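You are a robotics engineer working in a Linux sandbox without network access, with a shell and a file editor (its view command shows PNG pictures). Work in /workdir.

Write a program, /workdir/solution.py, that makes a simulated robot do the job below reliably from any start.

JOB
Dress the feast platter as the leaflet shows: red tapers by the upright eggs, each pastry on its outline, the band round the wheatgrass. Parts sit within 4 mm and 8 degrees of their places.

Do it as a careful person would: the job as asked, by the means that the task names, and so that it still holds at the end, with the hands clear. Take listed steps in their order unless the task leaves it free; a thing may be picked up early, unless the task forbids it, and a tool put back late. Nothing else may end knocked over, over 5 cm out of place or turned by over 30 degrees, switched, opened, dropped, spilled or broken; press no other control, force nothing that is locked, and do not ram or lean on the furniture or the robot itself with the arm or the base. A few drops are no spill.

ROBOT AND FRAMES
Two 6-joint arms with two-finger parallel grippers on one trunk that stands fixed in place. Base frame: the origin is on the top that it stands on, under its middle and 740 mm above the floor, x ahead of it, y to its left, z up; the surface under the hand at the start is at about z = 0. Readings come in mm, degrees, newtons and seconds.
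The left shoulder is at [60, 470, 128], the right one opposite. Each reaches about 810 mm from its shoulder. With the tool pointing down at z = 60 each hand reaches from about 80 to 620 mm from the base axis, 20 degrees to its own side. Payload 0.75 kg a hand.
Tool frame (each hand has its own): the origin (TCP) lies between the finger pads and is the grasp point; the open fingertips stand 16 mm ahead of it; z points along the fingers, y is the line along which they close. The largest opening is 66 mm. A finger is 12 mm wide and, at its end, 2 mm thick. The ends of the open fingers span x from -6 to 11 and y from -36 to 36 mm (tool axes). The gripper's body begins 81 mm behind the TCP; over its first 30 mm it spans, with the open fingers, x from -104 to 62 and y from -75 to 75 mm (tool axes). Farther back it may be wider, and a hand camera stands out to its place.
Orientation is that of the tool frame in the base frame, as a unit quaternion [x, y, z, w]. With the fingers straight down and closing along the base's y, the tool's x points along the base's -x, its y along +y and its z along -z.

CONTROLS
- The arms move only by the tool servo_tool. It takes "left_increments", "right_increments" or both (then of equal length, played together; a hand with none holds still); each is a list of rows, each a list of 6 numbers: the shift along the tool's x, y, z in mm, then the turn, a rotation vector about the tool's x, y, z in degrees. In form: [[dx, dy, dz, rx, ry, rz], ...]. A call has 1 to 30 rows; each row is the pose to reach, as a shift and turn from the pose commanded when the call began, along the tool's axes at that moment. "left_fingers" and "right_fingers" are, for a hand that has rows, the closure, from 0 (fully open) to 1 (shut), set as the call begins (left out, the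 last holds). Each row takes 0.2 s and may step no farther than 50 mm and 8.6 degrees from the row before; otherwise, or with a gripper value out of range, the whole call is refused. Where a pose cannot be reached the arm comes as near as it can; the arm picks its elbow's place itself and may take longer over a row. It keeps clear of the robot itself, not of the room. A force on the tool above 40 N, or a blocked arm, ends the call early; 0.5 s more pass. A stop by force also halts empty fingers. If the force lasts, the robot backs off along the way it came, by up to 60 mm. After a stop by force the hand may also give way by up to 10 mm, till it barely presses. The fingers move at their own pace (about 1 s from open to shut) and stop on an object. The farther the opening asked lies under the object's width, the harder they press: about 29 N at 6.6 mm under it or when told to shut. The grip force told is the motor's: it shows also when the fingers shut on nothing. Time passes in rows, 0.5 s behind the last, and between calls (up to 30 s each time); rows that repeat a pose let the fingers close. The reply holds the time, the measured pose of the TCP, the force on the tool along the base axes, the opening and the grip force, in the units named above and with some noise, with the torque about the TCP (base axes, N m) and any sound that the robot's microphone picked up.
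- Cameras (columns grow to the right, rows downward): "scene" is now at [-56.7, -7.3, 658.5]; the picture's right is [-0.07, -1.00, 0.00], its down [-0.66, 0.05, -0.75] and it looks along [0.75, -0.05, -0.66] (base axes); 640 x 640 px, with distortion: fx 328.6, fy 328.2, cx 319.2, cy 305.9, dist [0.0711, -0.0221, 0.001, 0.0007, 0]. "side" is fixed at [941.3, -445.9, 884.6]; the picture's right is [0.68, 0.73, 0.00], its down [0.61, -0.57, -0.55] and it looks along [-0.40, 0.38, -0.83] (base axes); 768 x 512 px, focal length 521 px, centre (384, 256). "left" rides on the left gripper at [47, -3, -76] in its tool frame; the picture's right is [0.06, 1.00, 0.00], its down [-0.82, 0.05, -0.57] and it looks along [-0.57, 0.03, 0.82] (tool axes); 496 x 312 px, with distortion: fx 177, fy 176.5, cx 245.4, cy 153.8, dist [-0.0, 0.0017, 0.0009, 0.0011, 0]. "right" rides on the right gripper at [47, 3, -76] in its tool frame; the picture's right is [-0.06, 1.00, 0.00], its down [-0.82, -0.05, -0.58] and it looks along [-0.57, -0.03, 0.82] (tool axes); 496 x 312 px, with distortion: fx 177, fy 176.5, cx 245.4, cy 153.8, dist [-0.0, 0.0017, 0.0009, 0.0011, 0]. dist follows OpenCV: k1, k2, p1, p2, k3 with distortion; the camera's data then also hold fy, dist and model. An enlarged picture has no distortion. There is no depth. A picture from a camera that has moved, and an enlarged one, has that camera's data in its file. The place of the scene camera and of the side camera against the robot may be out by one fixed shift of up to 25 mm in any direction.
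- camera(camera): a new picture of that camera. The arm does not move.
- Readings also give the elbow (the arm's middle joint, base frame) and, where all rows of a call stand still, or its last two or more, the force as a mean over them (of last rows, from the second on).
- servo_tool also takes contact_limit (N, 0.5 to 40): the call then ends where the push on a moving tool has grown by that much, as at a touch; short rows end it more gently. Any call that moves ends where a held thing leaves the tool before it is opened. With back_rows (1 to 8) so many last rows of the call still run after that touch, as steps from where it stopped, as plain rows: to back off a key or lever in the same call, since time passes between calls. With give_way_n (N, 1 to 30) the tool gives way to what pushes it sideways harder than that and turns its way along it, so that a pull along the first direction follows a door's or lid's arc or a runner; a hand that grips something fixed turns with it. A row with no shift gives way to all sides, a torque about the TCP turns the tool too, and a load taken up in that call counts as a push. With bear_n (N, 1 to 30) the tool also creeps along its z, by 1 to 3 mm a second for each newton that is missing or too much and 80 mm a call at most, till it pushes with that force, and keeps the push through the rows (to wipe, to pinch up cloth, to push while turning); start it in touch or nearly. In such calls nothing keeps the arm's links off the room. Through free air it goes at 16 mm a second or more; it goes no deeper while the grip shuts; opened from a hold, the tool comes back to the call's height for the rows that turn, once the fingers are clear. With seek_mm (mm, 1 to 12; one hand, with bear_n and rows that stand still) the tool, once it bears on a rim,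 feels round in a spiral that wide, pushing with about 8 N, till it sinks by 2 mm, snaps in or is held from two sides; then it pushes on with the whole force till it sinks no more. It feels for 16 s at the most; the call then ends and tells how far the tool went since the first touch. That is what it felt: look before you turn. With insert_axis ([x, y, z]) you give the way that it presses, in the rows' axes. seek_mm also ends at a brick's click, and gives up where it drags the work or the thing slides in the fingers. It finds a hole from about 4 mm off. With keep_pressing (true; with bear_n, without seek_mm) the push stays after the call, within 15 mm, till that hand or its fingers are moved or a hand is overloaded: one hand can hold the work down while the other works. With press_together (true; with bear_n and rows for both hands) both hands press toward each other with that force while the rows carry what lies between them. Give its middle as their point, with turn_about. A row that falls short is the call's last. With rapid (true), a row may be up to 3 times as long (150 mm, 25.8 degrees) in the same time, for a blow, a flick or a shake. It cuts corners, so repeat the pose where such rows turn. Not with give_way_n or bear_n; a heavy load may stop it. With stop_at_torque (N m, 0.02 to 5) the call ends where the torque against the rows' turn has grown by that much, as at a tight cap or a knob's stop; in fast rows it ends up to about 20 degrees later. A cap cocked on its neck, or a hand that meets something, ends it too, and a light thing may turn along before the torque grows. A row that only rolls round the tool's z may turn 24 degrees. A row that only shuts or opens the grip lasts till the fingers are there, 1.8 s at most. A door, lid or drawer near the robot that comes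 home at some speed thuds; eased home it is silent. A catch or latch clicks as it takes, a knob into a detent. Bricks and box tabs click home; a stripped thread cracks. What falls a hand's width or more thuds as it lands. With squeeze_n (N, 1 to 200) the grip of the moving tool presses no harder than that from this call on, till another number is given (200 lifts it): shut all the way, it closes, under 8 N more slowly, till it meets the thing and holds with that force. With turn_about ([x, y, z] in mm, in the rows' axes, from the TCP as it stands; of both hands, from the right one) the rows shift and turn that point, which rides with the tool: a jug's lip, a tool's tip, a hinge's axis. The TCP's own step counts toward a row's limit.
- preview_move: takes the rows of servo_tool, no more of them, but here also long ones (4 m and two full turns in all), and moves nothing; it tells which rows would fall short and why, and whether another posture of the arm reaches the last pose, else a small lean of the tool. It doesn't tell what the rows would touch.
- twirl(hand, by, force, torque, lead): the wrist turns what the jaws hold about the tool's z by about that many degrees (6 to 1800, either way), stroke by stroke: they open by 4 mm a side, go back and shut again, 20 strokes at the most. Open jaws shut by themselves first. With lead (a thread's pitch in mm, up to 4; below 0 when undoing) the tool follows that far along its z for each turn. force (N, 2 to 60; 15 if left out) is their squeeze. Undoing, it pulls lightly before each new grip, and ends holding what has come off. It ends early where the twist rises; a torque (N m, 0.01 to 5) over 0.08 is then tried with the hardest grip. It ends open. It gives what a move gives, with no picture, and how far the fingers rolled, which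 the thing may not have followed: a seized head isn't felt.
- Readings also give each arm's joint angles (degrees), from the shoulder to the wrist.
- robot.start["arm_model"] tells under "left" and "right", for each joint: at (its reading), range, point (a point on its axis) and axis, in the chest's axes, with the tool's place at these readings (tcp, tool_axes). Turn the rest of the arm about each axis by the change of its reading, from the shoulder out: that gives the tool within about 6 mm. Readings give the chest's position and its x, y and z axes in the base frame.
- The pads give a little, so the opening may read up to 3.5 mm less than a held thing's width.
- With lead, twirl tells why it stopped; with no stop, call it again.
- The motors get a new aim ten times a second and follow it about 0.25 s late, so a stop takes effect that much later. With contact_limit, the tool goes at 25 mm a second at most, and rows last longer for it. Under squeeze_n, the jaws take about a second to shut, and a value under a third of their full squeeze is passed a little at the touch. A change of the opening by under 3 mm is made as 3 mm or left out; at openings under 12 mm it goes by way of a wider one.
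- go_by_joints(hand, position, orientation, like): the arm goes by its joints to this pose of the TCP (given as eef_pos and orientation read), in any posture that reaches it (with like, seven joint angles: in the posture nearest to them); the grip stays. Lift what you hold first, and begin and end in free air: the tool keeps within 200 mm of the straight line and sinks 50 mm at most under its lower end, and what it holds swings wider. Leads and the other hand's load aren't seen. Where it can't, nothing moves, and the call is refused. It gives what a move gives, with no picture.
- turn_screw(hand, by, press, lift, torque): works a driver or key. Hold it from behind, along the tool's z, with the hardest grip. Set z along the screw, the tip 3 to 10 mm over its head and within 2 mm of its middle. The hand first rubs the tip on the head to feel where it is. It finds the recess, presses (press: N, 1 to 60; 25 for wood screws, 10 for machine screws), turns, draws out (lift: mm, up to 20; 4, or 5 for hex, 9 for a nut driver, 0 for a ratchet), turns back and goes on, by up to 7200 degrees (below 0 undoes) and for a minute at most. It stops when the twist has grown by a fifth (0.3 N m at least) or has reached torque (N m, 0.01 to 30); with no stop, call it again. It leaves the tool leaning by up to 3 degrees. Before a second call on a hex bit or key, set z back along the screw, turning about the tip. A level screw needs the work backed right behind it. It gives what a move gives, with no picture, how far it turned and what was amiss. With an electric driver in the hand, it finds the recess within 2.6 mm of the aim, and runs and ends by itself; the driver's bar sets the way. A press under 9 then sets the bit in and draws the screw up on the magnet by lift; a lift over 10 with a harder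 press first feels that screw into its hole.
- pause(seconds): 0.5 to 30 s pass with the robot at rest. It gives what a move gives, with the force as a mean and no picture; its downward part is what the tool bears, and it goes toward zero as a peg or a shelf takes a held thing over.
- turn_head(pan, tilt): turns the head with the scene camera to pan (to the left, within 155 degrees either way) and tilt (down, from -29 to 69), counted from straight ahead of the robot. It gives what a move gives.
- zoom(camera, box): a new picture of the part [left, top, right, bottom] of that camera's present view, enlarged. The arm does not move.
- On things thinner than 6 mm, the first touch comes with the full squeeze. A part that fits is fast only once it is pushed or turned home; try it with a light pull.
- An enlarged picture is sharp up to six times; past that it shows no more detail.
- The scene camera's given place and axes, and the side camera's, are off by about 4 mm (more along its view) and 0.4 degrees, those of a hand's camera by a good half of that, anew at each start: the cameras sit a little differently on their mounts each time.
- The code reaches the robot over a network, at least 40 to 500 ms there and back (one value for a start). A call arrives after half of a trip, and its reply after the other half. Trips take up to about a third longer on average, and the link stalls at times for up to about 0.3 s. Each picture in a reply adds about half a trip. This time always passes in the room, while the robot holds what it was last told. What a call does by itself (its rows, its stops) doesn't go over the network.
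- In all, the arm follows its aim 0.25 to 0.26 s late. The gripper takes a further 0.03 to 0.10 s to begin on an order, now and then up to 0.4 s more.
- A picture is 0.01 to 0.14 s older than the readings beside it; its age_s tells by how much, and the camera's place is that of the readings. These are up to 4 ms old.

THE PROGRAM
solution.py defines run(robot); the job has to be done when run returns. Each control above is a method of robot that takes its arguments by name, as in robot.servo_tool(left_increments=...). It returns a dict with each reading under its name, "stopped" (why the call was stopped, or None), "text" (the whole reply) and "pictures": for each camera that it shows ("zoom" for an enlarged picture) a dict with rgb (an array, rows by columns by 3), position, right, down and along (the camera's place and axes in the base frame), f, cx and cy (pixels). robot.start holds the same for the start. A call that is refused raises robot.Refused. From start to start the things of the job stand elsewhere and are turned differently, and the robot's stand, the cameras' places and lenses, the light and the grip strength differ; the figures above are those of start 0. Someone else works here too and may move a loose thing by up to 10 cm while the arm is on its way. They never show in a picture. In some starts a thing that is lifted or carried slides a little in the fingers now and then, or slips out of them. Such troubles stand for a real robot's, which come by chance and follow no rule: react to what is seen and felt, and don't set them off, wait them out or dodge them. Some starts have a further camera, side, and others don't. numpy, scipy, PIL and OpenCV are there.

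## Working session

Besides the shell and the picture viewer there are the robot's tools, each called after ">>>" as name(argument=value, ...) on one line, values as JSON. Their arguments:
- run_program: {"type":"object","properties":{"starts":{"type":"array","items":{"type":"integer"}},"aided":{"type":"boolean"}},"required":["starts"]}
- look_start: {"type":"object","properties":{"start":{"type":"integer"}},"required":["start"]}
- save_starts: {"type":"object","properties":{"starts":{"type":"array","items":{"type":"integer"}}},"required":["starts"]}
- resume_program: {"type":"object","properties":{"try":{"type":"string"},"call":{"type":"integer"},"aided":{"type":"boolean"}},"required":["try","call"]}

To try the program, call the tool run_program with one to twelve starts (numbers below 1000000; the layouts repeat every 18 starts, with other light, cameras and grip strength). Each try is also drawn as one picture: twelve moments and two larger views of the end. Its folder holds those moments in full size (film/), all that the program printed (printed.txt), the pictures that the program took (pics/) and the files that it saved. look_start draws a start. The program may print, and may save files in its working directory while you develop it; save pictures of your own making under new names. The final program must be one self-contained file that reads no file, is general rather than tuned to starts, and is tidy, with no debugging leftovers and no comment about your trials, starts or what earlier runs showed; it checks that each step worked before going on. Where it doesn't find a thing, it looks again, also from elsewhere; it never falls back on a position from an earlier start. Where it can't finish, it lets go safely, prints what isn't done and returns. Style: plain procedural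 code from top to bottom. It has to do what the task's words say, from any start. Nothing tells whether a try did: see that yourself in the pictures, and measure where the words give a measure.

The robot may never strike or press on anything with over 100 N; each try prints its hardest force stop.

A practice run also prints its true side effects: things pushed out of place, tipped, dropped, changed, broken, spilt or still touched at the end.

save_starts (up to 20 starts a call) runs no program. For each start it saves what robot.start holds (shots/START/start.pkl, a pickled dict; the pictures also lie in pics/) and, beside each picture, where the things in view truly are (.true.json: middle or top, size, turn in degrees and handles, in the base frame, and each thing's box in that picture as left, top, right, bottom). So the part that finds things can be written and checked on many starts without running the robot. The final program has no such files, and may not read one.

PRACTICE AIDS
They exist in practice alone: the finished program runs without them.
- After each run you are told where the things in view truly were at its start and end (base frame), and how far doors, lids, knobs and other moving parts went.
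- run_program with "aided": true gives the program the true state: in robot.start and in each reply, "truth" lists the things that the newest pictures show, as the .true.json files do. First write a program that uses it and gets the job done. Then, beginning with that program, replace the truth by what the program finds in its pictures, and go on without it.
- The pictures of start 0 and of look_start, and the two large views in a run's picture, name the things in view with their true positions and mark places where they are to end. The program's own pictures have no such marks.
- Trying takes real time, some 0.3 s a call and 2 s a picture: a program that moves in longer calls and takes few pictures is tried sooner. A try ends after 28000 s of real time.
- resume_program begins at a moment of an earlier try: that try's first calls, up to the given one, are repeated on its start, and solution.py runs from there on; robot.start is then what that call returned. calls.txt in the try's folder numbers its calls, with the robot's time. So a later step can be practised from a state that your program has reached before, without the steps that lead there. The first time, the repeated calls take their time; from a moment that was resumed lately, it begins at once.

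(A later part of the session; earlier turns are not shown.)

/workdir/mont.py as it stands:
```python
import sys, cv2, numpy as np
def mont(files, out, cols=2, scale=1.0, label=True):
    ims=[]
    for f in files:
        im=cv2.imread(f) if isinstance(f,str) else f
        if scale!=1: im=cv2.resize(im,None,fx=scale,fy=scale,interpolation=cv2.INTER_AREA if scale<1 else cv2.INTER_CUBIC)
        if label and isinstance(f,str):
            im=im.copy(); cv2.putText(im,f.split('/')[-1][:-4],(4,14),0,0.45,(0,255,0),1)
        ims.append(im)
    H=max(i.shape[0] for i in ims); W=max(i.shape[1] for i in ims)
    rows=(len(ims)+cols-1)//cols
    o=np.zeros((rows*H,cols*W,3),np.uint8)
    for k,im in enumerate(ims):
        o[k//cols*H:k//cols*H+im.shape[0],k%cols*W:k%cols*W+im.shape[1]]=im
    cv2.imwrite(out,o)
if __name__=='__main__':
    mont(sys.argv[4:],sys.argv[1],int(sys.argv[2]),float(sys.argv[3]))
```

View /workdir/pics/m.png

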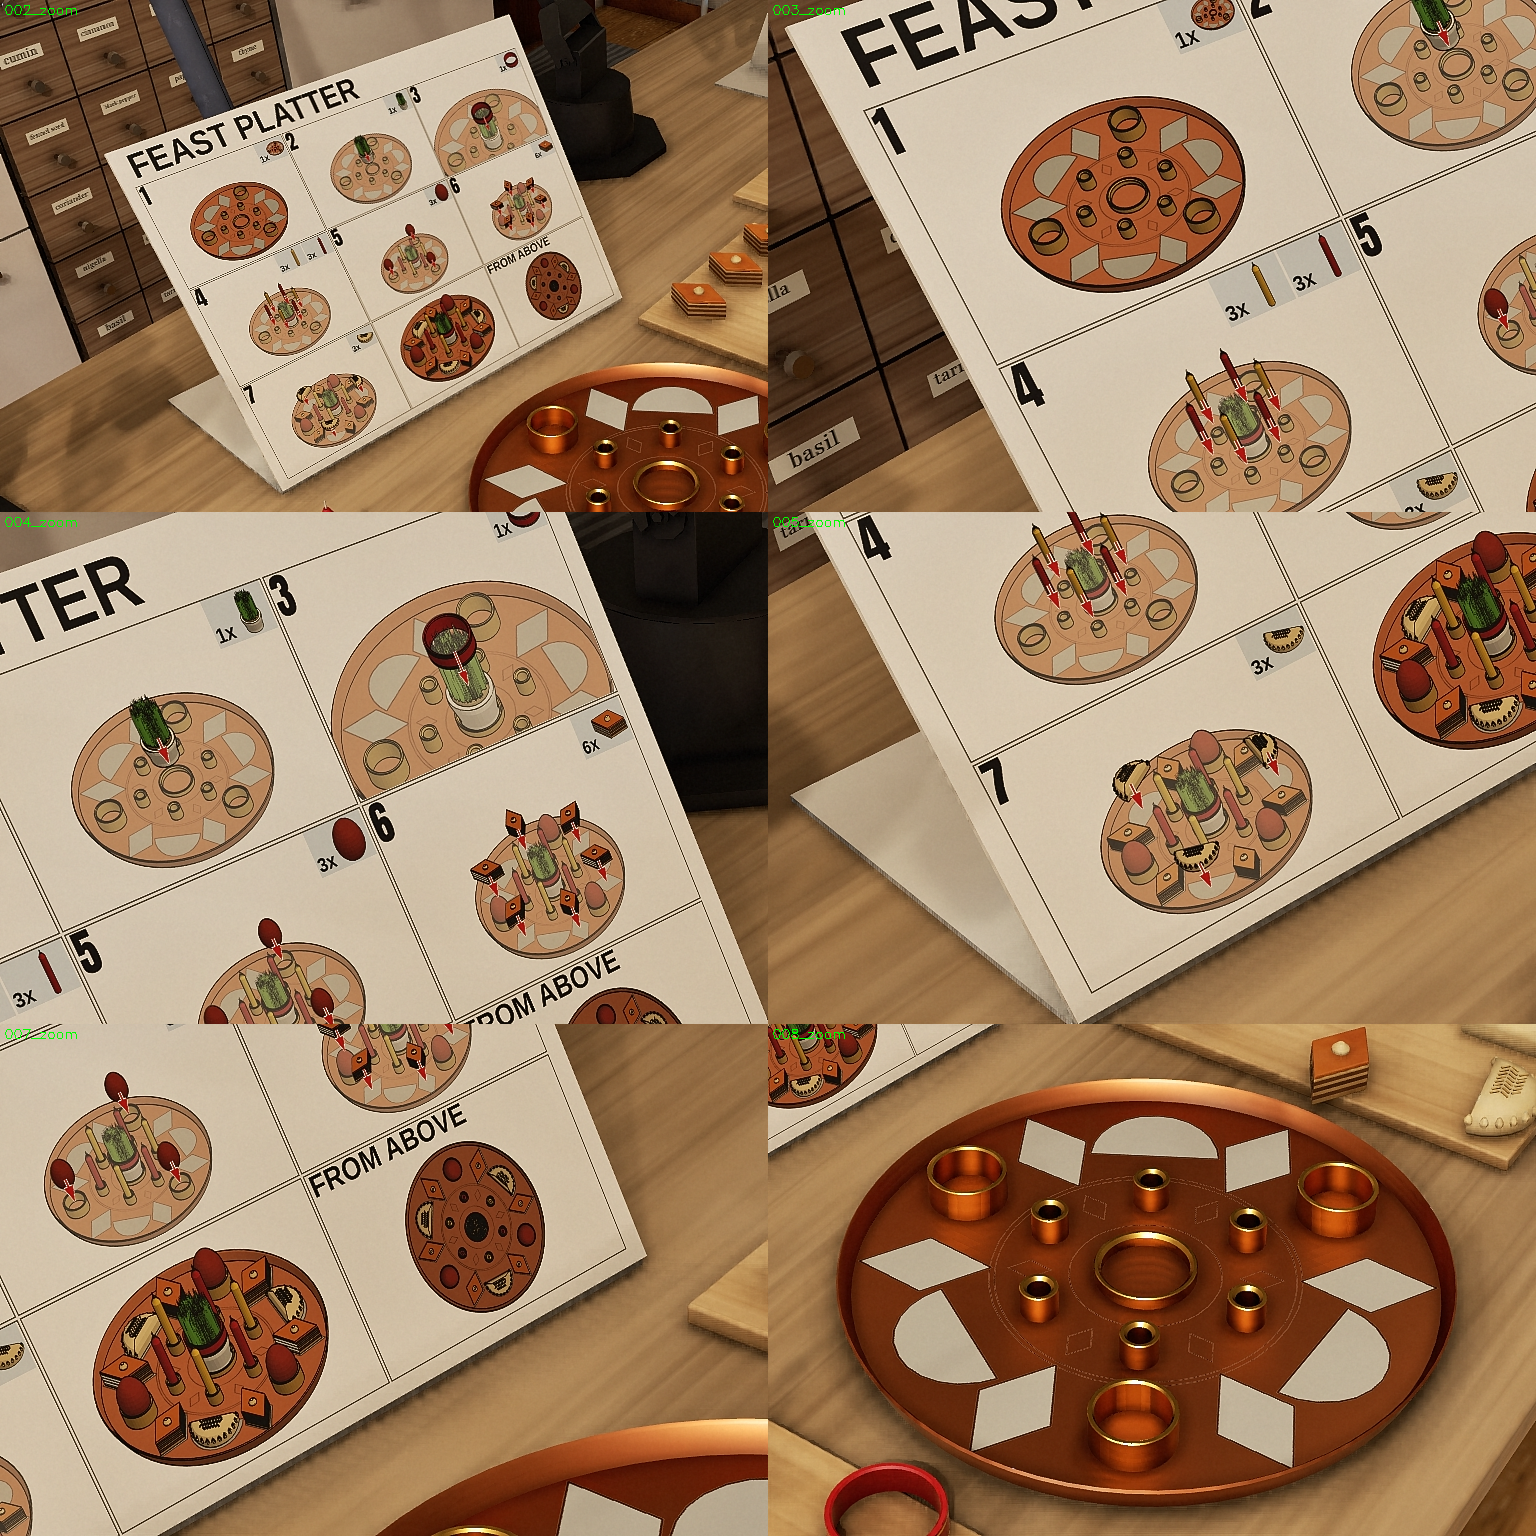

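View /workdir/pics/m2.png

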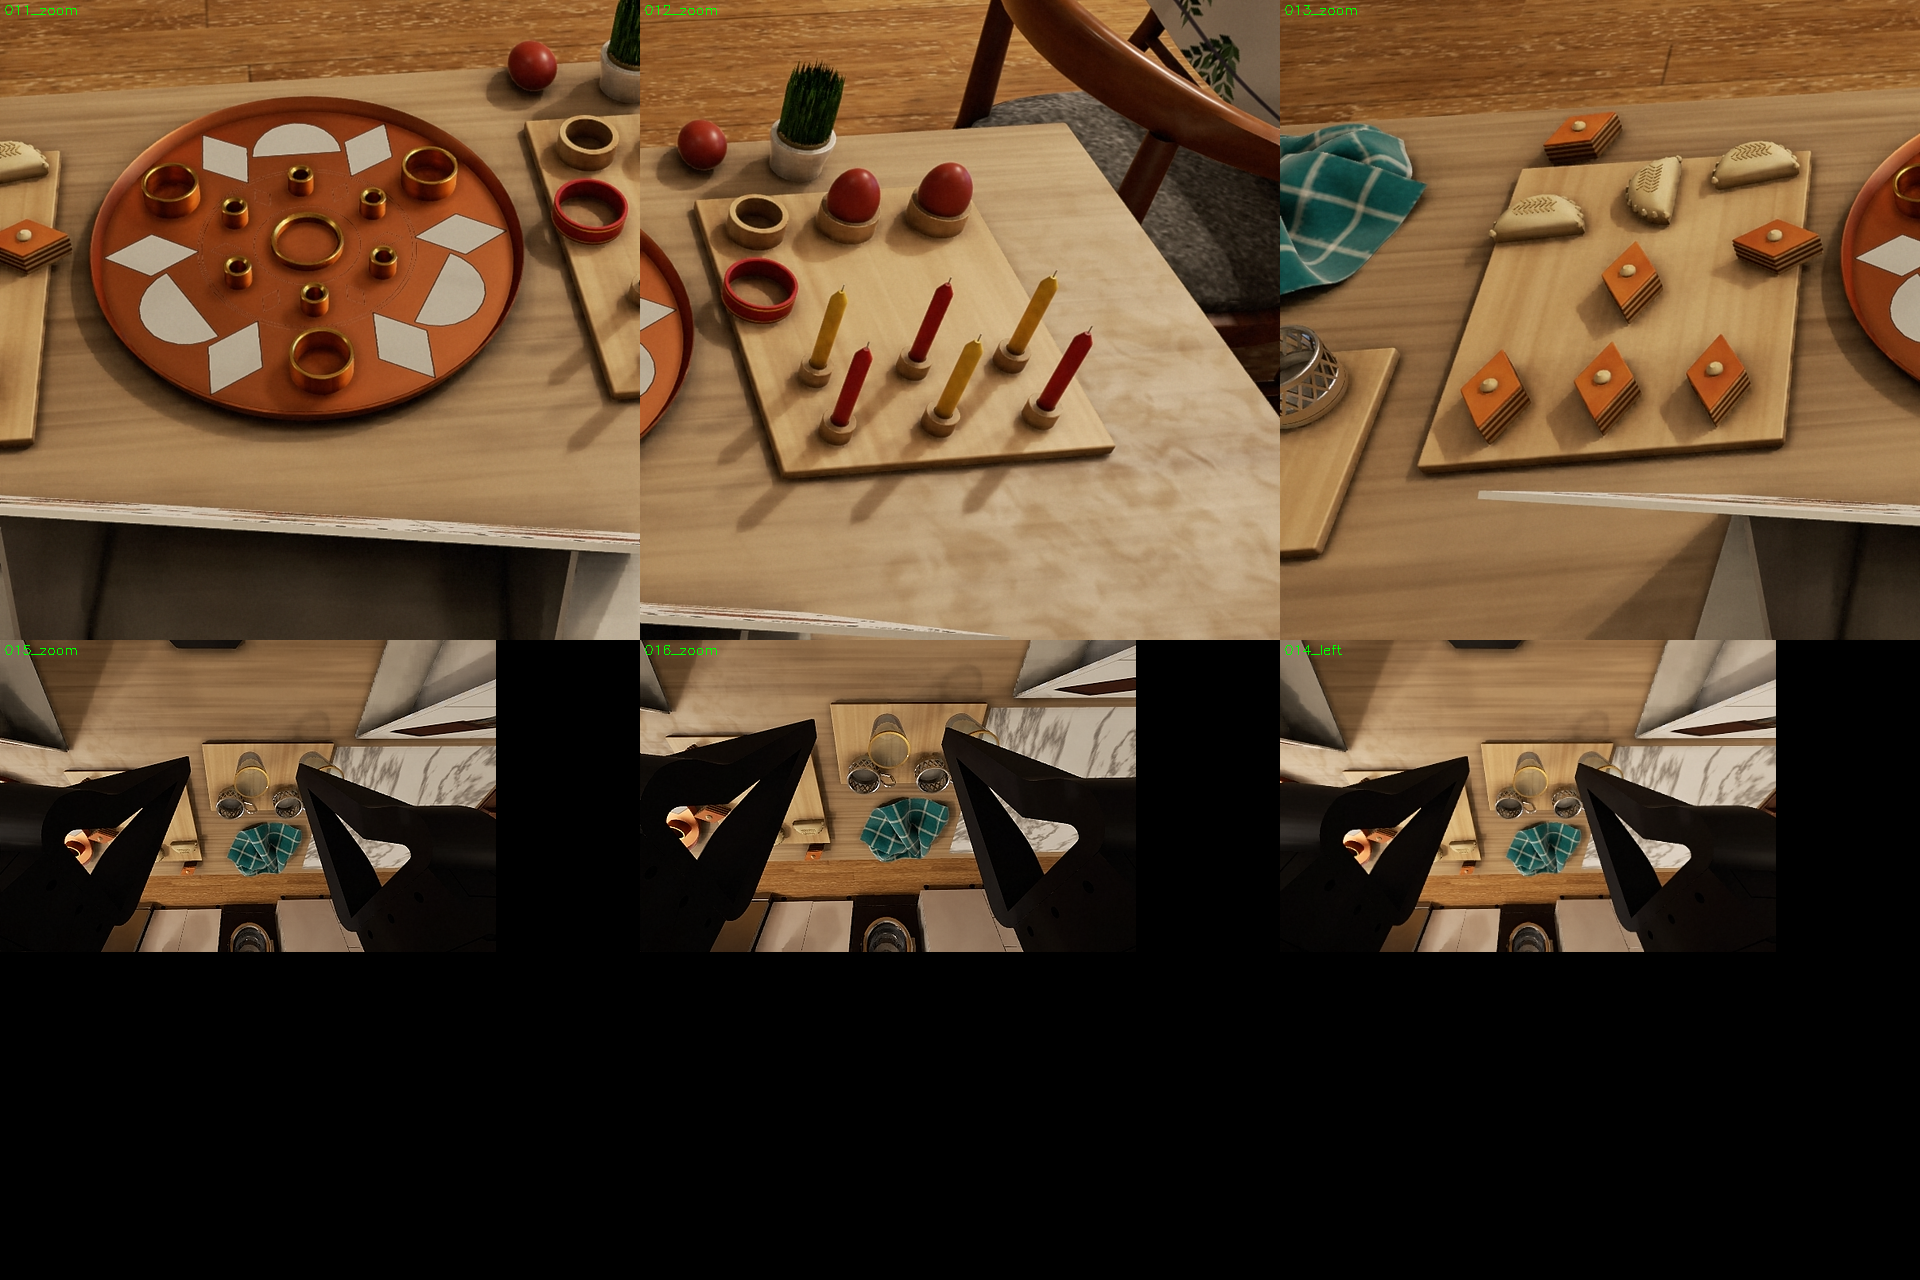

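```bash
cd /workdir
mkdir -p dev; cat > dev/base.py <<'EOF'
import numpy as np, time, pickle, cv2
from scipy.spatial.transform import Rotation as Rot
SH={'left':np.array([60.,470,128.1]),'right':np.array([60.,-470,128.1])}
SG={'left':-1.0,'right':1.0}
def rx(a): c,s=np.cos(np.radians(a)),np.sin(np.radians(a)); return np.array([[1,0,0],[0,c,-s],[0,s,c]])
def ry(a): c,s=np.cos(np.radians(a)),np.sin(np.radians(a)); return np.array([[c,0,s],[0,1,0],[-s,0,c]])
def rz(a): c,s=np.cos(np.radians(a)),np.sin(np.radians(a)); return np.array([[c,-s,0],[s,c,0],[0,0,1]])
def HT(R=np.eye(3),p=(0,0,0)):
    T=np.eye(4); T[:3,:3]=R; T[:3,3]=p; return T
inv=np.linalg.inv
def pose(r,h): return HT(Rot.from_quat(r[h+'_orientation']).as_matrix(),r[h+'_eef_pos'])
def joints(r,h): return np.delete(np.array(r[h+'_joint angles'],float),2)
def fk(h,q,frames=False):
    s=SG[h]
    T1=HT(rz(s*q[0]),SH[h]); T2=T1@HT(ry(q[1])); T3=T2@HT(ry(q[2]),(60,0,300))
    T4=T3@HT(rz(s*q[3]),(0,0,200)); T5=T4@HT(ry(q[4]),(0,0,100)); T6=T5@HT(rz(s*q[5]),(0,0,199.7))
    return (T1,T2,T3,T4,T5,T6) if frames else T6
def ik(h,T):
    s=SG[h]; w=T[:3,3]-199.7*T[:3,2]-SH[h]
    az=np.degrees(np.arctan2(w[1],w[0])); r=np.hypot(w[0],w[1]); d=np.linalg.norm(w); a=np.hypot(60,300); b=300
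    if d>a+b-0.01: return None
    bend=np.degrees(np.arccos((d*d-a*a-b*b)/(2*a*b))); off=np.degrees(np.arctan2(60,300))
    up=np.degrees(np.arctan2(r,w[2])-np.arccos((d*d+a*a-b*b)/(2*a*d)))
    q2=up-off; q3=bend+off
    M=(rz(az)@ry(q2+q3)).T@T[:3,:3]
    q5=np.degrees(np.arccos(np.clip(M[2,2],-1,1))); q4=np.degrees(np.arctan2(M[1,2],M[0,2])); q6=np.degrees(np.arctan2(M[2,1],-M[2,0]))
    return np.array([s*az,q2,q3,s*q4,q5,s*q6])
def vec(D): return np.r_[D[:3,3],Rot.from_matrix(D[:3,:3]).as_rotvec(degrees=True)]
def unvec(v): return HT(Rot.from_rotvec(v[3:],degrees=True).as_matrix(),v[:3])
def mk(p,yaw=0,tilt=0,az=0):
    return HT(rz(az)@ry(-tilt)@rz(-az)@rz(yaw)@np.diag([-1.,1,-1]),p)
CMD={}
def move(robot,h,Ts,step=30,ang=7,hold=2,**kw):
    if isinstance(Ts,np.ndarray): Ts=[Ts]
    path=[]; A=CMD[h]
    for B in Ts:
        v=vec(inv(A)@B); n=int(max(np.ceil(np.linalg.norm(v[:3])/step),np.ceil(np.linalg.norm(v[3:])/ang),1))
        path+=[A@unvec(v*k/n) for k in range(1,n+1)]; A=B
    path+=[A]*hold
    while path:
        part,path=path[:30],path[30:]
        r=robot.servo_tool(**{h+'_increments':[list(map(float,vec(inv(CMD[h])@P))) for P in part]},**kw)
        CMD[h]=part[-1]
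        if r['stopped']: print('STOPPED',r['stopped']); break
    return r
def gbj(robot,h,T):
    r=robot.go_by_joints(hand=h,position=list(map(float,T[:3,3])),orientation=list(map(float,Rot.from_matrix(T[:3,:3]).as_quat())))
    CMD[h]=T.copy(); return r
def strip(r): return {k:v for k,v in r.items() if k not in('text','pictures','truth')}
def camT(p): return HT(np.array([p['right'],p['down'],p['along']]).T,p['position'])
def pack(p):
    p=dict(p); p['png']=cv2.imencode('.png',p.pop('rgb'))[1]; return p
def unpack(p):
    p=dict(p); p['rgb']=cv2.imdecode(p.pop('png'),1); return p
EOF
python3 -c "
import sys; sys.path.insert(0,'dev')
from base import *
np.set_printoptions(precision=2,suppress=True,linewidth=150)
for s in range(18):
    d=pickle.load(open(f'shots/{s}/start.pkl','rb'))
    for h in SH:
        q=np.delete(d['arm_model'][h]['at'],2)
        print(s,h,pose(d,h)[:3,3],d[h+'_orientation'],q,vec(inv(pose(d,h))@fk(h,q)), np.abs(ik(h,fk(h,q))-q).max()<1e-6)
    if s<3: print(vec(inv(pose(d,h))@camT(d['pictures'][h])),d['pictures'][h]['f'], d['chest position'])
"

```

```text
0 left [309.1 170.9 254.4] [0.002, 1.0, 0.007, -0.005] [50.22  6.82 76.43 -0.02 97.8  49.94] [-0.15 -0.16 -0.05 -0.02  0.09  0.05] True
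0 right [ 332.7 -115.1  208.3] [-0.002, 1.0, -0.007, -0.005] [52.47 18.45 68.82 -0.02 93.74 52.22] [-0.27  0.33 -0.02  0.01  0.03 -0.02] True
[ 46.25   2.92 -75.99 -26.87 -28.46  90.35] 177.0 [-0.0, -0.1, 128.1]
1 left [373.8 184.5 208.5] [0.003, 1.0, 0.006, -0.006] [42.3  13.39 76.17  0.   91.45 41.95] [-0.03 -0.07 -0.19  0.01  0.06  0.01] True
1 right [ 377.9 -175.9  209.1] [-0.002, 1.0, -0.004, -0.005] [42.77 15.19 73.52  0.05 92.15 42.51] [-0.16  0.36  0.12  0.09  0.09 -0.03] True
[ 46.25   3.17 -75.87 -26.77 -28.42  90.28] 177.0 [0.1, 0.0, 128.0]
2 left [326.8 130.4 208.8] [0.004, 1.0, 0.006, -0.005] [51.83 15.02 73.78  0.01 92.16 51.44] [-0.32 -0.27 -0.12 -0.06  0.03 -0.07] True
2 right [ 337.5 -100.9  239.6] [-0.003, 1.0, -0.007, -0.005] [ 53.03  22.72  56.24   0.06 102.05  52.65] [-0.27  0.25  0.17 -0.03  0.08 -0.05] True
[ 46.04   2.81 -75.89 -26.82 -28.51  90.27] 177.0 [-0.2, 0.1, 128.0]
3 left [310.  167.7 247.2] [0.003, 1.0, 0.006, -0.006] [50.35  7.27 77.26  0.12 96.45 50.04] [-0.26 -0.33  0.17  0.01  0.03 -0.02] True
3 right [ 369.8 -190.6  208.9] [-0.003, 1.0, -0.005, -0.006] [42.01 12.03 78.06  0.07 90.88 41.61] [-0.5   0.41  0.03  0.02  0.08 -0.06] True
4 left [357.3 215.9 208.9] [0.002, 1.0, 0.006, -0.006] [40.58  6.82 85.13 -0.04 89.07 40.35] [-0.11 -0.45 -0.08 -0.    0.06  0.  ] True
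4 right [339.7 -92.7 208.3] [-0.002, 1.0, -0.006, -0.004] [53.49 23.52 60.95 -0.04 96.43 53.21] [-0.17  0.54 -0.17  0.06  0.05 -0.05] True
5 left [329.9 124.5 260. ] [0.003, 1.0, 0.007, -0.005] [ 52.01  17.92  59.64  -0.01 103.51  51.66] [-0.11 -0.16 -0.05 -0.04  0.08  0.  ] True
5 right [ 381.1 -167.5  208.3] [-0.002, 1.0, -0.005, -0.006] [43.26 16.96 71.03  0.04 92.96 42.99] [-0.26  0.1  -0.1   0.05  0.03 -0.04] True
6 left [327.1 129.8 208.6] [0.004, 1.0, 0.007, -0.005] [51.86 15.17 73.63  0.01 92.23 51.46] [-0.14 -0.19  0.04  0.    0.07 -0.06] True
6 right [ 330.  -122.   208.5] [-0.003, 1.0, -0.007, -0.005] [52.19 16.9  71.06  0.03 93.04 51.85] [-0.24  0.43 -0.22 -0.03  0.07  0.  ] True
7 left [370.3 190.5 208.7] [0.003, 1.0, 0.004, -0.007] [41.95 12.04 78.04  0.15 90.86 41.59] [-0.21 -0.3  -0.2  -0.06 -0.    0.02] True
7 right [ 333.2 -113.   208.2] [-0.003, 1.0, -0.007, -0.006] [52.57 18.94 68.12  0.04 94.04 52.21] [-0.14  0.35  0.09  0.04  0.02 -0.02] True
8 left [317.9 726.3 224.9] [-0.002, 1.0, -0.01, -0.011] [-44.81   1.89  88.36  -0.07  91.44 -44.6 ] [-0.14  0.38 -0.15 -0.01 -0.01  0.02] True
8 right [ 327.6 -129.4  208.2] [-0.002, 1.0, -0.006, -0.005] [51.83 15.32 73.44  0.06 92.22 51.56] [-0.23  0.45 -0.22  0.04  0.08 -0.04] True
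9 left [311.  167.5 269.2] [0.003, 1.0, 0.007, -0.005] [ 50.33   8.08  71.89   0.01 101.05  50.03] [-0.13 -0.36 -0.08  0.03  0.09 -0.04] True
9 right [339.7 -92.7 207.7] [-0.002, 1.0, -0.008, -0.005] [53.45 23.67 60.88  0.   96.57 53.19] [-0.28  0.38  0.09 -0.02  0.1  -0.03] True
10 left [323.6 139.1 245.6] [0.003, 1.0, 0.007, -0.006] [51.41 13.78 68.57  0.09 98.72 51.13] [-0.21 -0.18  0.15  0.02  0.05 -0.05] True
10 right [ 333.3 -113.8  207.8] [-0.002, 1.0, -0.007, -0.005] [52.48 18.76 68.46  0.03 93.82 52.19] [-0.27  0.23  0.04  0.    0.09 -0.06] True
11 left [365.1 201.2 209.6] [0.002, 1.0, 0.005, -0.007] [41.35  9.83 80.95  0.11 90.21 41.14] [-0.07 -0.28 -0.1   0.    0.01 -0.02] True
11 right [338.8 -95.3 209. ] [-0.002, 1.0, -0.007, -0.005] [53.38 22.97 61.73 -0.01 96.35 53.15] [-0.02  0.4   0.05  0.05  0.05  0.  ] True
12 left [309.4 171.  272.5] [0.003, 1.0, 0.006, -0.005] [ 50.19   7.39  72.21  -0.01 101.37  49.86] [-0.18 -0.4   0.12 -0.06  0.04 -0.02] True
12 right [ 324.8 -137.7  244.8] [-0.003, 1.0, -0.007, -0.005] [51.47 14.23 68.07 -0.02 98.72 51.13] [-0.4   0.63  0.11  0.01  0.05  0.01] True
13 left [324.  137.5 208.9] [0.003, 1.0, 0.006, -0.005] [51.49 13.49 75.99  0.12 91.47 51.11] [-0.3  -0.32  0.02  0.02  0.11  0.04] True
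13 right [ 336.  -705.5  196.9] [0.002, 1.0, 0.009, -0.012] [-40.37   2.03  93.55  -0.16  86.2  -40.17] [-0.17 -0.02 -0.12  0.    0.09 -0.04] True
14 left [327.7 127.5 208.9] [0.003, 1.0, 0.005, -0.005] [51.96 15.51 73.07  0.11 92.28 51.61] [-0.02 -0.29  0.01 -0.03  0.05  0.01] True
14 right [ 378.9 -173.   209.3] [-0.003, 1.0, -0.004, -0.005] [42.97 15.75 72.67  0.01 92.38 42.66] [-0.31  0.4   0.15  0.08  0.02  0.03] True
15 left [330.7 121.8 251.4] [0.003, 1.0, 0.007, -0.006] [ 52.12  18.2   60.92   0.04 101.98  51.82] [-0.26 -0.34  0.08 -0.04  0.02 -0.04] True
15 right [ 319.1 -149.5  249.6] [-0.004, 1.0, -0.005, -0.005] [50.99 11.45 71.06  0.09 98.38 50.59] [-0.44  0.37 -0.06  0.06  0.06  0.05] True
16 left [370.5 191.1 208.7] [0.003, 1.0, 0.005, -0.006] [41.95 11.97 78.14  0.02 90.81 41.64] [-0.11 -0.38 -0.19 -0.03  0.01 -0.03] True
16 right [275.7 -85.6 272.7] [-0.002, 1.0, -0.007, -0.004] [ 60.69  19.24  55.16   0.06 106.57  60.43] [-0.05  0.31  0.12  0.01  0.07 -0.05] True
17 left [381.2 167.8 208.7] [0.003, 1.0, 0.005, -0.005] [43.24 16.92 71.   -0.01 92.96 42.93] [-0.41 -0.19 -0.17 -0.04  0.06 -0.03] True
17 right [ 319.9 -148.   208.6] [-0.003, 1.0, -0.006, -0.004] [51.13 11.27 79.17 -0.02 90.45 50.81] [-0.19  0.57 -0.02  0.02  0.09  0.02] True
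```

```bash
cd /workdir; cat > dev/collect1.py <<'EOF'
def run(robot):
    r=robot.start; rng=np.random.default_rng(1)
    P=np.array([t['centre'] for t in r['truth'] if 'platter' in t['name']][0]); P[2]=4
    out={'start':strip(r),'truth':r['truth'],'shots':[],'fixed':[],'startpics':{k:pack(v) for k,v in r['pictures'].items()}}
    CT={h:inv(pose(r,h))@camT(r['pictures'][h]) for h in SH}
    for h in SH: CMD[h]=pose(r,h)
    park={h:mk([260,520*-SG[h],260]) for h in SH}
    for h in SH:
        move(robot,h,[HT(CMD[h][:3,:3],CMD[h][:3,3]+[20,0,40]),park[h]]); gbj(robot,h,park[h])
    def proj(p,X):
        c=inv(camT(p))@np.r_[X,1]; return np.array([c[0]/c[2]*p['f']+p['cx'],c[1]/c[2]*p['f']+p['cy']])
    for cam in ('scene','side'):
        if cam not in r['pictures']: continue
        p=r['pictures'][cam]
        for X,s in ((P,200),(P+[60,60,0],120),(P+[-60,60,0],120),(P+[60,-60,0],120),(P+[-60,-60,0],120),(P+[0,320,0],220),(P+[0,-320,30],220),(P+[110,320,0],130),(P+[110,-320,30],130)):
            u=proj(p,X); w=s*p['f']/np.linalg.norm(X-p['position'])*1.05; hh=w*p['rgb'].shape[0]/p['rgb'].shape[1]
            b=[max(0,u[0]-w),max(0,u[1]-hh),min(p['rgb'].shape[1],u[0]+w),min(p['rgb'].shape[0],u[1]+hh)]
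            try: out['fixed'].append((cam,pack(robot.zoom(camera=cam,box=[int(v) for v in b])['pictures']['zoom'])))
            except robot.Refused as e: print(e)
    for h in SH:
        move(robot,h,mk([400,150*-SG[h],240]))
        n=0
        while n<45:
            az0=SG[h]*40
            T=mk([rng.uniform(370,560),-SG[h]*rng.uniform(-60,250),rng.uniform(90,230)],az0+rng.uniform(-100,100),rng.uniform(0,40),az0+rng.uniform(-120,120))
            if abs(T[1,3]-P[1])>120 and T[2,3]<160: continue
            q=ik(h,T)
            if q is None or q[2]<28 or q[1]>66 or not 25<q[4]<115 or abs(q[3])>80 or abs(q[5])>150: continue
            c=inv(T@CT[h])@np.r_[P,1]
            if c[2]<0 or abs(c[0]/c[2])>0.4 or not -0.7<c[1]/c[2]<0.15: continue
            if (T@[0,0,-150,1])[0]<340: continue
            n+=1
            up=lambda A:HT(A[:3,:3],np.r_[A[:2,3],max(A[2,3],150)])
            rr=move(robot,h,T,hold=3)
            pic=robot.zoom(camera=h,box=[0,0,496,312])['pictures']['zoom']
            out['shots'].append(dict(h=h,cmd=T,r=strip(rr),pic=pack(pic)))
            if n%9==0:
                for k in range(3):
                    T=HT(np.eye(3),rng.normal(0,3,3))@T
                    rr=move(robot,h,T,hold=3)
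                    pic=robot.zoom(camera=h,box=[0,0,496,312])['pictures']['zoom']
                    out['shots'].append(dict(h=h,cmd=T,r=strip(rr),pic=pack(pic)))
        move(robot,h,[mk([400,150*-SG[h],240]),park[h]])
    pickle.dump(out,open('data.pkl','wb'))
EOF
cat dev/base.py dev/collect1.py > solution.py
```

```text
(no output)
```

>>> run_program(starts=[2,3,7], aided=true)

```text
start 2: the program ran to its end; ended at 464 s after 266 calls; force stops 0; side effects: none; picture: runs/003_start2/film.png
truly, at the start (base frame, mm): copper feast platter middle [520.0, -40.0, 13.0], turned 90.0 degrees; wheatgrass pot middle [693.0, -345.0, 49.0], turned -51.0 degrees; red band middle [522.0, -264.0, 19.0], turned -67.0 degrees; red taper middle [385.0, -435.0, 55.0], turned 90.0 degrees; red taper middle [385.0, -285.0, 55.0], turned 90.0 degrees; red taper middle [438.0, -360.0, 55.0], turned 90.0 degrees; yellow taper middle [385.0, -360.0, 55.0], turned 90.0 degrees; yellow taper middle [438.0, -435.0, 55.0], turned 90.0 degrees; yellow taper middle [438.0, -285.0, 55.0], turned 90.0 degrees; feast egg middle [600.0, -438.0, 39.0], turned 90.0 degrees; feast egg middle [600.0, -360.0, 39.0], turned 90.0 degrees; feast egg middle [709.0, -260.0, 19.0], turned 87.0 degrees; saffron pakhlava middle [400.0, 205.0, 24.0], turned 180.0 degrees; saffron pakhlava middle [400.0, 280.0, 24.0], turned 180.0 degrees; saffron pakhlava middle [400.0, 355.0, 24.0], turned 180.0 degrees; saffron pakhlava middle [523.0, 175.0, 24.0], turned -90.0 degrees
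truly, at the end (base frame, mm): copper feast platter middle [520.0, -40.0, 13.0], turned 90.0 degrees; wheatgrass pot middle [693.0, -345.0, 49.0], turned -51.0 degrees; red band middle [522.0, -264.0, 19.0], turned -67.0 degrees; red taper middle [385.0, -435.0, 55.0], turned 90.0 degrees; red taper middle [385.0, -285.0, 55.0], turned 90.0 degrees; red taper middle [438.0, -360.0, 55.0], turned 90.0 degrees; yellow taper middle [385.0, -360.0, 55.0], turned 90.0 degrees; yellow taper middle [438.0, -435.0, 55.0], turned 90.0 degrees; yellow taper middle [438.0, -285.0, 55.0], turned 90.0 degrees; feast egg middle [600.0, -438.0, 39.0], turned 90.0 degrees; feast egg middle [600.0, -360.0, 39.0], turned 90.0 degrees; feast egg middle [709.0, -260.0, 19.0], turned 87.0 degrees; saffron pakhlava middle [400.0, 205.0, 24.0], turned 180.0 degrees; saffron pakhlava middle [400.0, 280.0, 24.0], turned 180.0 degrees; saffron pakhlava middle [400.0, 355.0, 24.0], turned 180.0 degrees; saffron pakhlava middle [523.0, 175.0, 24.0], turned -90.0 degrees
STOPPED stopped in row 12 (left hand): the arm was blocked (forearm on something outside); the commanded pose is now the measured one

start 3: the program ran to its end; ended at 472 s after 267 calls; force stops 0; side effects: none; picture: runs/003_start3/film.png
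truly, at the start (base frame, mm): copper feast platter middle [522.0, -41.0, 13.0], turned 90.0 degrees; wheatgrass pot middle [545.0, -390.0, 59.0], turned 134.0 degrees; red band middle [536.0, -304.0, 19.0], turned 90.0 degrees; red taper middle [405.0, -433.0, 55.0], turned 90.0 degrees; red taper middle [406.0, -283.0, 55.0], turned 90.0 degrees; red taper middle [458.0, -358.0, 55.0], turned 90.0 degrees; yellow taper middle [405.0, -358.0, 55.0], turned 90.0 degrees; yellow taper middle [458.0, -433.0, 55.0], turned 90.0 degrees; yellow taper middle [459.0, -283.0, 55.0], turned 90.0 degrees; feast egg middle [686.0, -414.0, 27.0], turned -1.0 degrees; feast egg middle [620.0, -360.0, 39.0], turned 90.0 degrees; feast egg middle [621.0, -282.0, 39.0], turned 90.0 degrees; saffron pakhlava middle [406.0, 176.0, 24.0], turned -29.0 degrees; saffron pakhlava middle [386.0, 283.0, 24.0], turned 178.0 degrees; saffron pakhlava middle [389.0, 358.0, 24.0], turned 178.0 degrees; saffron pakhlava middle [502.0, 185.0, 24.0], turned 92.0 degrees
truly, at the end (base frame, mm): copper feast platter middle [580.0, -59.0, 13.0], turned 90.0 degrees; wheatgrass pot middle [545.0, -390.0, 59.0], turned 134.0 degrees; red band middle [536.0, -304.0, 19.0], turned 90.0 degrees; red taper middle [405.0, -433.0, 55.0], turned 90.0 degrees; red taper middle [406.0, -283.0, 55.0], turned 90.0 degrees; red taper middle [458.0, -358.0, 55.0], turned 90.0 degrees; yellow taper middle [405.0, -358.0, 55.0], turned 90.0 degrees; yellow taper middle [458.0, -433.0, 55.0], turned 90.0 degrees; yellow taper middle [459.0, -283.0, 55.0], turned 90.0 degrees; feast egg middle [686.0, -414.0, 27.0], turned -1.0 degrees; feast egg middle [620.0, -360.0, 39.0], turned 90.0 degrees; feast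 egg middle [621.0, -282.0, 39.0], turned 90.0 degrees; saffron pakhlava middle [406.0, 176.0, 24.0], turned -29.0 degrees; saffron pakhlava middle [386.0, 283.0, 24.0], turned 178.0 degrees; saffron pakhlava middle [389.0, 358.0, 24.0], turned 178.0 degrees; saffron pakhlava middle [502.0, 185.0, 24.0], turned 92.0 degrees

start 7: the program ran to its end; ended at 403 s after 266 calls; force stops 0; side effects: none; picture: runs/003_start7/film.png
truly, at the start (base frame, mm): copper feast platter middle [475.0, 15.0, 13.0], turned 93.0 degrees; wheatgrass pot middle [465.0, -365.0, 59.0], turned 90.0 degrees; red band middle [451.0, -227.0, 19.0], turned -61.0 degrees; red taper middle [335.0, -385.0, 55.0], turned 90.0 degrees; red taper middle [335.0, -235.0, 55.0], turned 90.0 degrees; red taper middle [388.0, -310.0, 55.0], turned 90.0 degrees; yellow taper middle [335.0, -310.0, 55.0], turned 90.0 degrees; yellow taper middle [388.0, -385.0, 55.0], turned 90.0 degrees; yellow taper middle [388.0, -235.0, 55.0], turned 90.0 degrees; feast egg middle [636.0, -354.0, 27.0], turned -178.0 degrees; feast egg middle [550.0, -310.0, 40.0], turned 90.0 degrees; feast egg middle [645.0, -211.0, 19.0], turned 53.0 degrees; saffron pakhlava middle [341.0, 243.0, 24.0], turned -7.0 degrees; saffron pakhlava middle [405.0, 323.0, 24.0], turned 162.0 degrees; saffron pakhlava middle [367.0, 413.0, 24.0], turned -70.0 degrees; saffron pakhlava middle [447.0, 255.0, 24.0], turned 180.0 degrees
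truly, at the end (base frame, mm): copper feast platter middle [475.0, 15.0, 13.0], turned 93.0 degrees; wheatgrass pot middle [465.0, -365.0, 59.0], turned 90.0 degrees; red band middle [451.0, -227.0, 19.0], turned -61.0 degrees; red taper middle [335.0, -385.0, 55.0], turned 90.0 degrees; red taper middle [335.0, -235.0, 55.0], turned 90.0 degrees; red taper middle [388.0, -310.0, 55.0], turned 90.0 degrees; yellow taper middle [335.0, -310.0, 55.0], turned 90.0 degrees; yellow taper middle [388.0, -385.0, 55.0], turned 90.0 degrees; yellow taper middle [388.0, -235.0, 55.0], turned 90.0 degrees; feast egg middle [636.0, -354.0, 27.0], turned -178.0 degrees; feast egg middle [550.0, -310.0, 40.0], turned 90.0 degrees; feast egg middle [645.0, -211.0, 19.0], turned 53.0 degrees; saffron pakhlava middle [341.0, 243.0, 24.0], turned -7.0 degrees; saffron pakhlava middle [405.0, 323.0, 24.0], turned 162.0 degrees; saffron pakhlava middle [367.0, 413.0, 24.0], turned -70.0 degrees; saffron pakhlava middle [447.0, 255.0, 24.0], turned 180.0 degrees
```

```bash
cd /workdir; cat > /tmp/a.py <<'EOF'
import sys; sys.path[:0]=['dev','.']
from base import *
from mont import mont
np.set_printoptions(precision=1,suppress=True,linewidth=170)
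d=pickle.load(open('runs/003_start2/data.pkl','rb'))
for i,s in enumerate(d['shots']):
    h=s['h']; e=vec(inv(s['cmd'])@pose(s['r'],h))
    if i<14 or np.abs(e).max()>15: print(i,h,s['cmd'][:3,3],joints(s['r'],h),joints(s['r'],h)-ik(h,s['cmd']),s['r'][h+'_contact_force'],s['r']['stopped'])
mont([unpack(s['pic'])['rgb'][...,::-1] for s in d['shots'][:54:6]],'pics/m.png',3)
EOF
python3 /tmp/a.py
```

```text
0 left [527.3  66.9 166.9] [ 42.9  35.   56.2  -7.1  61.1 -89.7] [ 0.2  0.7  0.  -0.3  1.   0.2] [-8.7, 7.9, -2.6] None
1 left [406.4 -34.7 209.7] [57.4 31.3 58.4 -7.1 58.3 91.4] [-0.2  1.9  0.2  0.2  0.2 -0.4] [8.3, -13.1, 1.7] None
2 left [422.1 -57.8 180.4] [48.8 47.9 31.8 22.6 76.8 52.5] [ 0.1  0.2  1.3 -0.3 -0.5 -0. ] [-10.9, 12.1, -3.7] None
3 left [527.1 214.5 182.4] [ 17.5  36.5  51.2  30.6  93.7 -71.2] [-0.1  0.2  1.3 -0.2 -0.3 -0.1] [-11.1, 2.5, -4.0] None
4 left [481.4 200.3 191.7] [ 27.7  21.1  72.9  13.   75.6 -41.2] [-0.   2.1 -0.1  0.2  0.3 -0. ] [10.9, -5.8, 1.9] None
5 left [390.8   3.  129.7] [ 57.4  39.4  51.6  -7.3  80.  -19.2] [ 0.2  0.1  1.4  0.1 -0.3  0.2] [-6.4, 10.5, -3.0] None
6 left [408.2 246.3 196.2] [ 24.5  -0.2 101.8  19.6  62.5 -50.1] [ 0.2  1.3  0.1 -0.4  0.3  0.2] [8.2, -3.3, 2.0] None
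7 left [533.6 167.  174.3] [ 22.6  38.5  49.2  30.2  86.5 -60.3] [ 0.4  0.8 -0.  -0.4  0.3  0.2] [-12.2, 5.8, -2.6] None
8 left [422.7 110.6 168. ] [47.7 22.1 75.5 -7.5 69.   8.7] [ 0.1  2.1 -0.3  0.3  0.  -0.5] [6.2, -5.4, -0.5] None
9 left [422.2 109.2 165.9] [47.7 22.1 75.5 -7.6 69.   9. ] [-0.1  1.9 -0.4  0.3  0.3 -0.4] [6.2, -6.8, 1.6] None
10 left [422.6 108.3 170.2] [47.7 22.1 75.5 -7.6 69.4  9. ] [-0.1  1.8  0.6  0.2 -0.2 -0.3] [-0.1, 0.3, -4.3] None
11 left [422.6 109.3 173.1] [47.7 22.1 75.3 -7.6 69.9  9. ] [-0.   2.   0.6  0.2 -0.1 -0.2] [2.0, -1.5, -4.5] None
12 left [467.9  34.1 114.4] [50.2 46.  43.  -9.6 80.9  8.1] [0.1 0.4 0.9 0.1 0.2 0.4] [-10.0, 11.4, -2.6] None
13 left [550.  238.1 180.5] [ 15.2  41.7  41.4  28.4  98.2 -64.6] [-0.   1.1 -0.5 -0.3  0.3  0.5] [-10.0, 3.3, -3.1] None
23 left [381.4   5.5 144.6] [55.8 36.5 56.1 -1.5 76.4 92. ] [-0.1  2.1 -0.1  0.2  0.2 -0.3] [9.4, -13.4, 1.3] None
24 left [491.3 103.4 169.1] [ 44.5  46.8  33.  -11.5  97.1 -54.6] [ 0.1  2.4 -0.4  0.1  0.5 -0. ] [8.5, -9.6, 0.3] None
25 left [463.3 149.1 221.7] [ 33.   28.9  54.7  13.7  90.6 -59.1] [-0.1  1.9  0.3 -0.3 -0.  -0.1] [13.2, -8.6, 2.7] None
26 left [429.9   4.4 158.3] [ 62.5  48.   31.2 -37.7  92.3  15.5] [-1.1 -3.8  2.1  0.7 -1.2 -0.3] [-6.1, 12.7, -2.6] stopped in row 12 (left hand): the arm was blocked (forearm on something outside); the commanded pose is now the measured one
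27 left [538.1 111.9 193.1] [25.1 44.2 30.1 32.3 90.  26.7] [-2.3  0.6 -5.3  2.8  3.3 -0.1] [-14.0, 6.7, -4.8] None
29 left [551.7 226.9 203.2] [ 13.4  42.   33.   34.2 101.7 -32.1] [-2.2  1.1 -4.6  3.1  2.7  0.2] [-5.8, 1.5, -1.5] None
31 left [491.2  39.8 121.9] [ 39.5  43.3  41.   13.3  78.4 -61.2] [-1.8 -2.3 -0.4  1.9  0.5 -1.5] [-8.6, 6.8, -1.3] None
32 left [396.6  31.9 137.3] [48.4 32.7 57.5  8.4 78.5 -5. ] [-1.7 -1.3 -0.5  1.8  0.5 -1.9] [7.5, -9.1, 1.6] None
33 left [398.3  35.6 136.2] [48.3 32.2 58.4  8.4 78.5 -5.2] [-1.4 -1.4 -0.5  1.7  0.9 -1.6] [9.4, -10.9, 1.2] None
34 left [399.1  41.9 138.3] [47.6 31.4 59.4  8.4 78.4 -5.8] [-1.6 -1.1 -1.   1.6  1.1 -1.6] [10.2, -11.9, 1.8] None
35 left [404.6  46.5 140.5] [46.8 31.4 59.4  8.6 78.4 -6.6] [-1.6 -1.1 -0.5  1.7  0.6 -1.6] [6.2, -7.9, -0.2] None
36 left [474.8  -2.5 102.7] [ 53.   45.8  41.  -17.1  72.8 -69.6] [-1.3 -3.   0.2  1.5  0.  -0.9] [-1.4, 3.5, 0.3] None
40 left [433.9  -2.  183.6] [ 57.5  25.4  66.6 -25.7  55.  -39. ] [-1.3 -3.6  1.2  1.5 -0.9 -1.1] [-4.8, 5.9, -1.3] None
41 left [490.1 228.5 199. ] [ 22.   28.5  52.6  14.1  99.2 -32. ] [-2.7 -0.8 -1.6  2.5  1.3 -2.2] [-11.6, 5.4, -4.5] None
42 left [467.3  11.  122.9] [50.  33.2 61.  -9.1 57.2 89.7] [-1.6 -3.4  1.2  2.4 -0.5 -2.2] [-8.2, 8.2, -2.6] None
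44 left [441.8  25.5 123.3] [ 47.8  26.9  71.5   2.1  52.3 100.2] [-1.7 -3.   0.5  2.7 -0.1 -2.6] [-7.2, 8.1, -1.9] None
45 left [440.7  29.2 121.5] [ 47.8  26.9  72.2   2.1  51.8 100.2] [-1.5 -2.3 -0.3  2.6  0.2 -2.4] [3.5, -4.2, 2.2] None
48 left [396.    7.2 135.6] [ 57.2  38.4  45.8 -11.9  85.4  29.5] [-1.3 -3.8  1.5  1.1 -0.9 -0.8] [-7.1, 12.1, -4.9] None
51 left [417.5  66.6 175.7] [ 42.2  26.   60.6  14.2  79.5 -27.4] [-1.7 -2.4 -0.4  1.6  1.1 -1.6] [-9.2, 6.9, -3.9] None
52 left [402.5  47.1 180. ] [ 59.1  37.8  40.8 -25.4  98.1 -29.3] [-1.2 -3.4  0.7  1.  -0.4 -0.9] [-3.3, 5.3, -1.9] None
54 left [441.6  28.9 171.5] [44.  42.9 31.1 11.8 94.  66.6] [-1.7 -3.   0.8  1.7  0.1 -1.4] [-11.8, 9.9, -4.7] None
63 right [ 437.  -106.9  218.9] [39.9 26.  60.3 10.3 82.6 -1.8] [-0.1  1.6  1.1 -0.  -0.5 -0.3] [12.4, 9.8, 4.1] None
73 right [ 513.3 -189.9  179.8] [ 31.8  26.8  65.8  -0.5  74.1 -98.6] [-0.1  2.   0.  -0.  -0.1 -0.1] [11.9, 8.3, 1.5] None
84 right [ 456.5 -177.   171.5] [34.6 30.  60.8  3.6 91.  14.1] [-0.4  2.2 -0.4  0.1 -0.1 -0.5] [12.1, 8.6, 1.3] None
89 right [426.1 -85.9 173.3] [ 51.2  24.1  73.1 -14.9  67.2  23.6] [-0.4  2.   0.2  0.3 -0.2 -0.1] [8.6, 9.9, 0.9] None
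91 right [ 391.4 -100.5  153.2] [45.6 18.4 84.3  6.8 62.2  2.7] [-0.1  2.2 -0.5 -0.2  0.6 -0.4] [8.4, 9.2, 0.3] None
100 right [395.9 -46.3  92.2] [51.1 39.  61.1  0.2 77.6 26.8] [-0.3  2.4 -0.3 -0.2  0.4 -0.4] [10.6, 12.8, 0.0] None
101 right [ 445.9 -229.9  219.9] [ 33.1  17.2  71.4  -3.6  88.  -83.9] [-0.4  1.8  0.1  0.  -0.3 -0.5] [10.9, 6.5, 2.9] None
104 right [ 456.5 -190.5  200.8] [ 38.   18.5  74.6  -7.7  76.8 -61.7] [-0.4  2.2 -0.1  0.3  0.  -0.2] [-2.2, -1.3, -4.2] None
105 right [ 450.6 -191.7  197.2] [ 38.4  17.8  76.1  -7.8  76.1 -61.2] [-0.3  2.6 -0.8  0.3  0.5 -0.3] [10.1, 8.0, 2.1] None
106 right [ 454.8 -193.   198.7] [ 38.3  17.8  76.   -7.8  76.1 -61.4] [0.  2.1 0.1 0.2 0.  0.1] [2.8, 2.7, -1.7] None
107 right [ 450.5 -191.   200.6] [ 38.4  17.6  76.   -7.8  76.4 -61.3] [-0.4  2.3 -0.2  0.3  0.1 -0.3] [5.6, 3.4, -1.3] None
112 right [ 432.5 -123.7  158. ] [39.7 15.7 89.8 10.4 51.1 26. ] [-0.1  2.1 -0.2 -0.1  0.5 -0.6] [8.7, 8.1, 0.2] None
116 right [374.2 -95.3 185.8] [47.1 25.9 64.9  5.9 87.4 79.1] [-0.4  2.2 -0.4 -0.2  0.1 -0.8] [10.6, 9.9, 1.5] None
```

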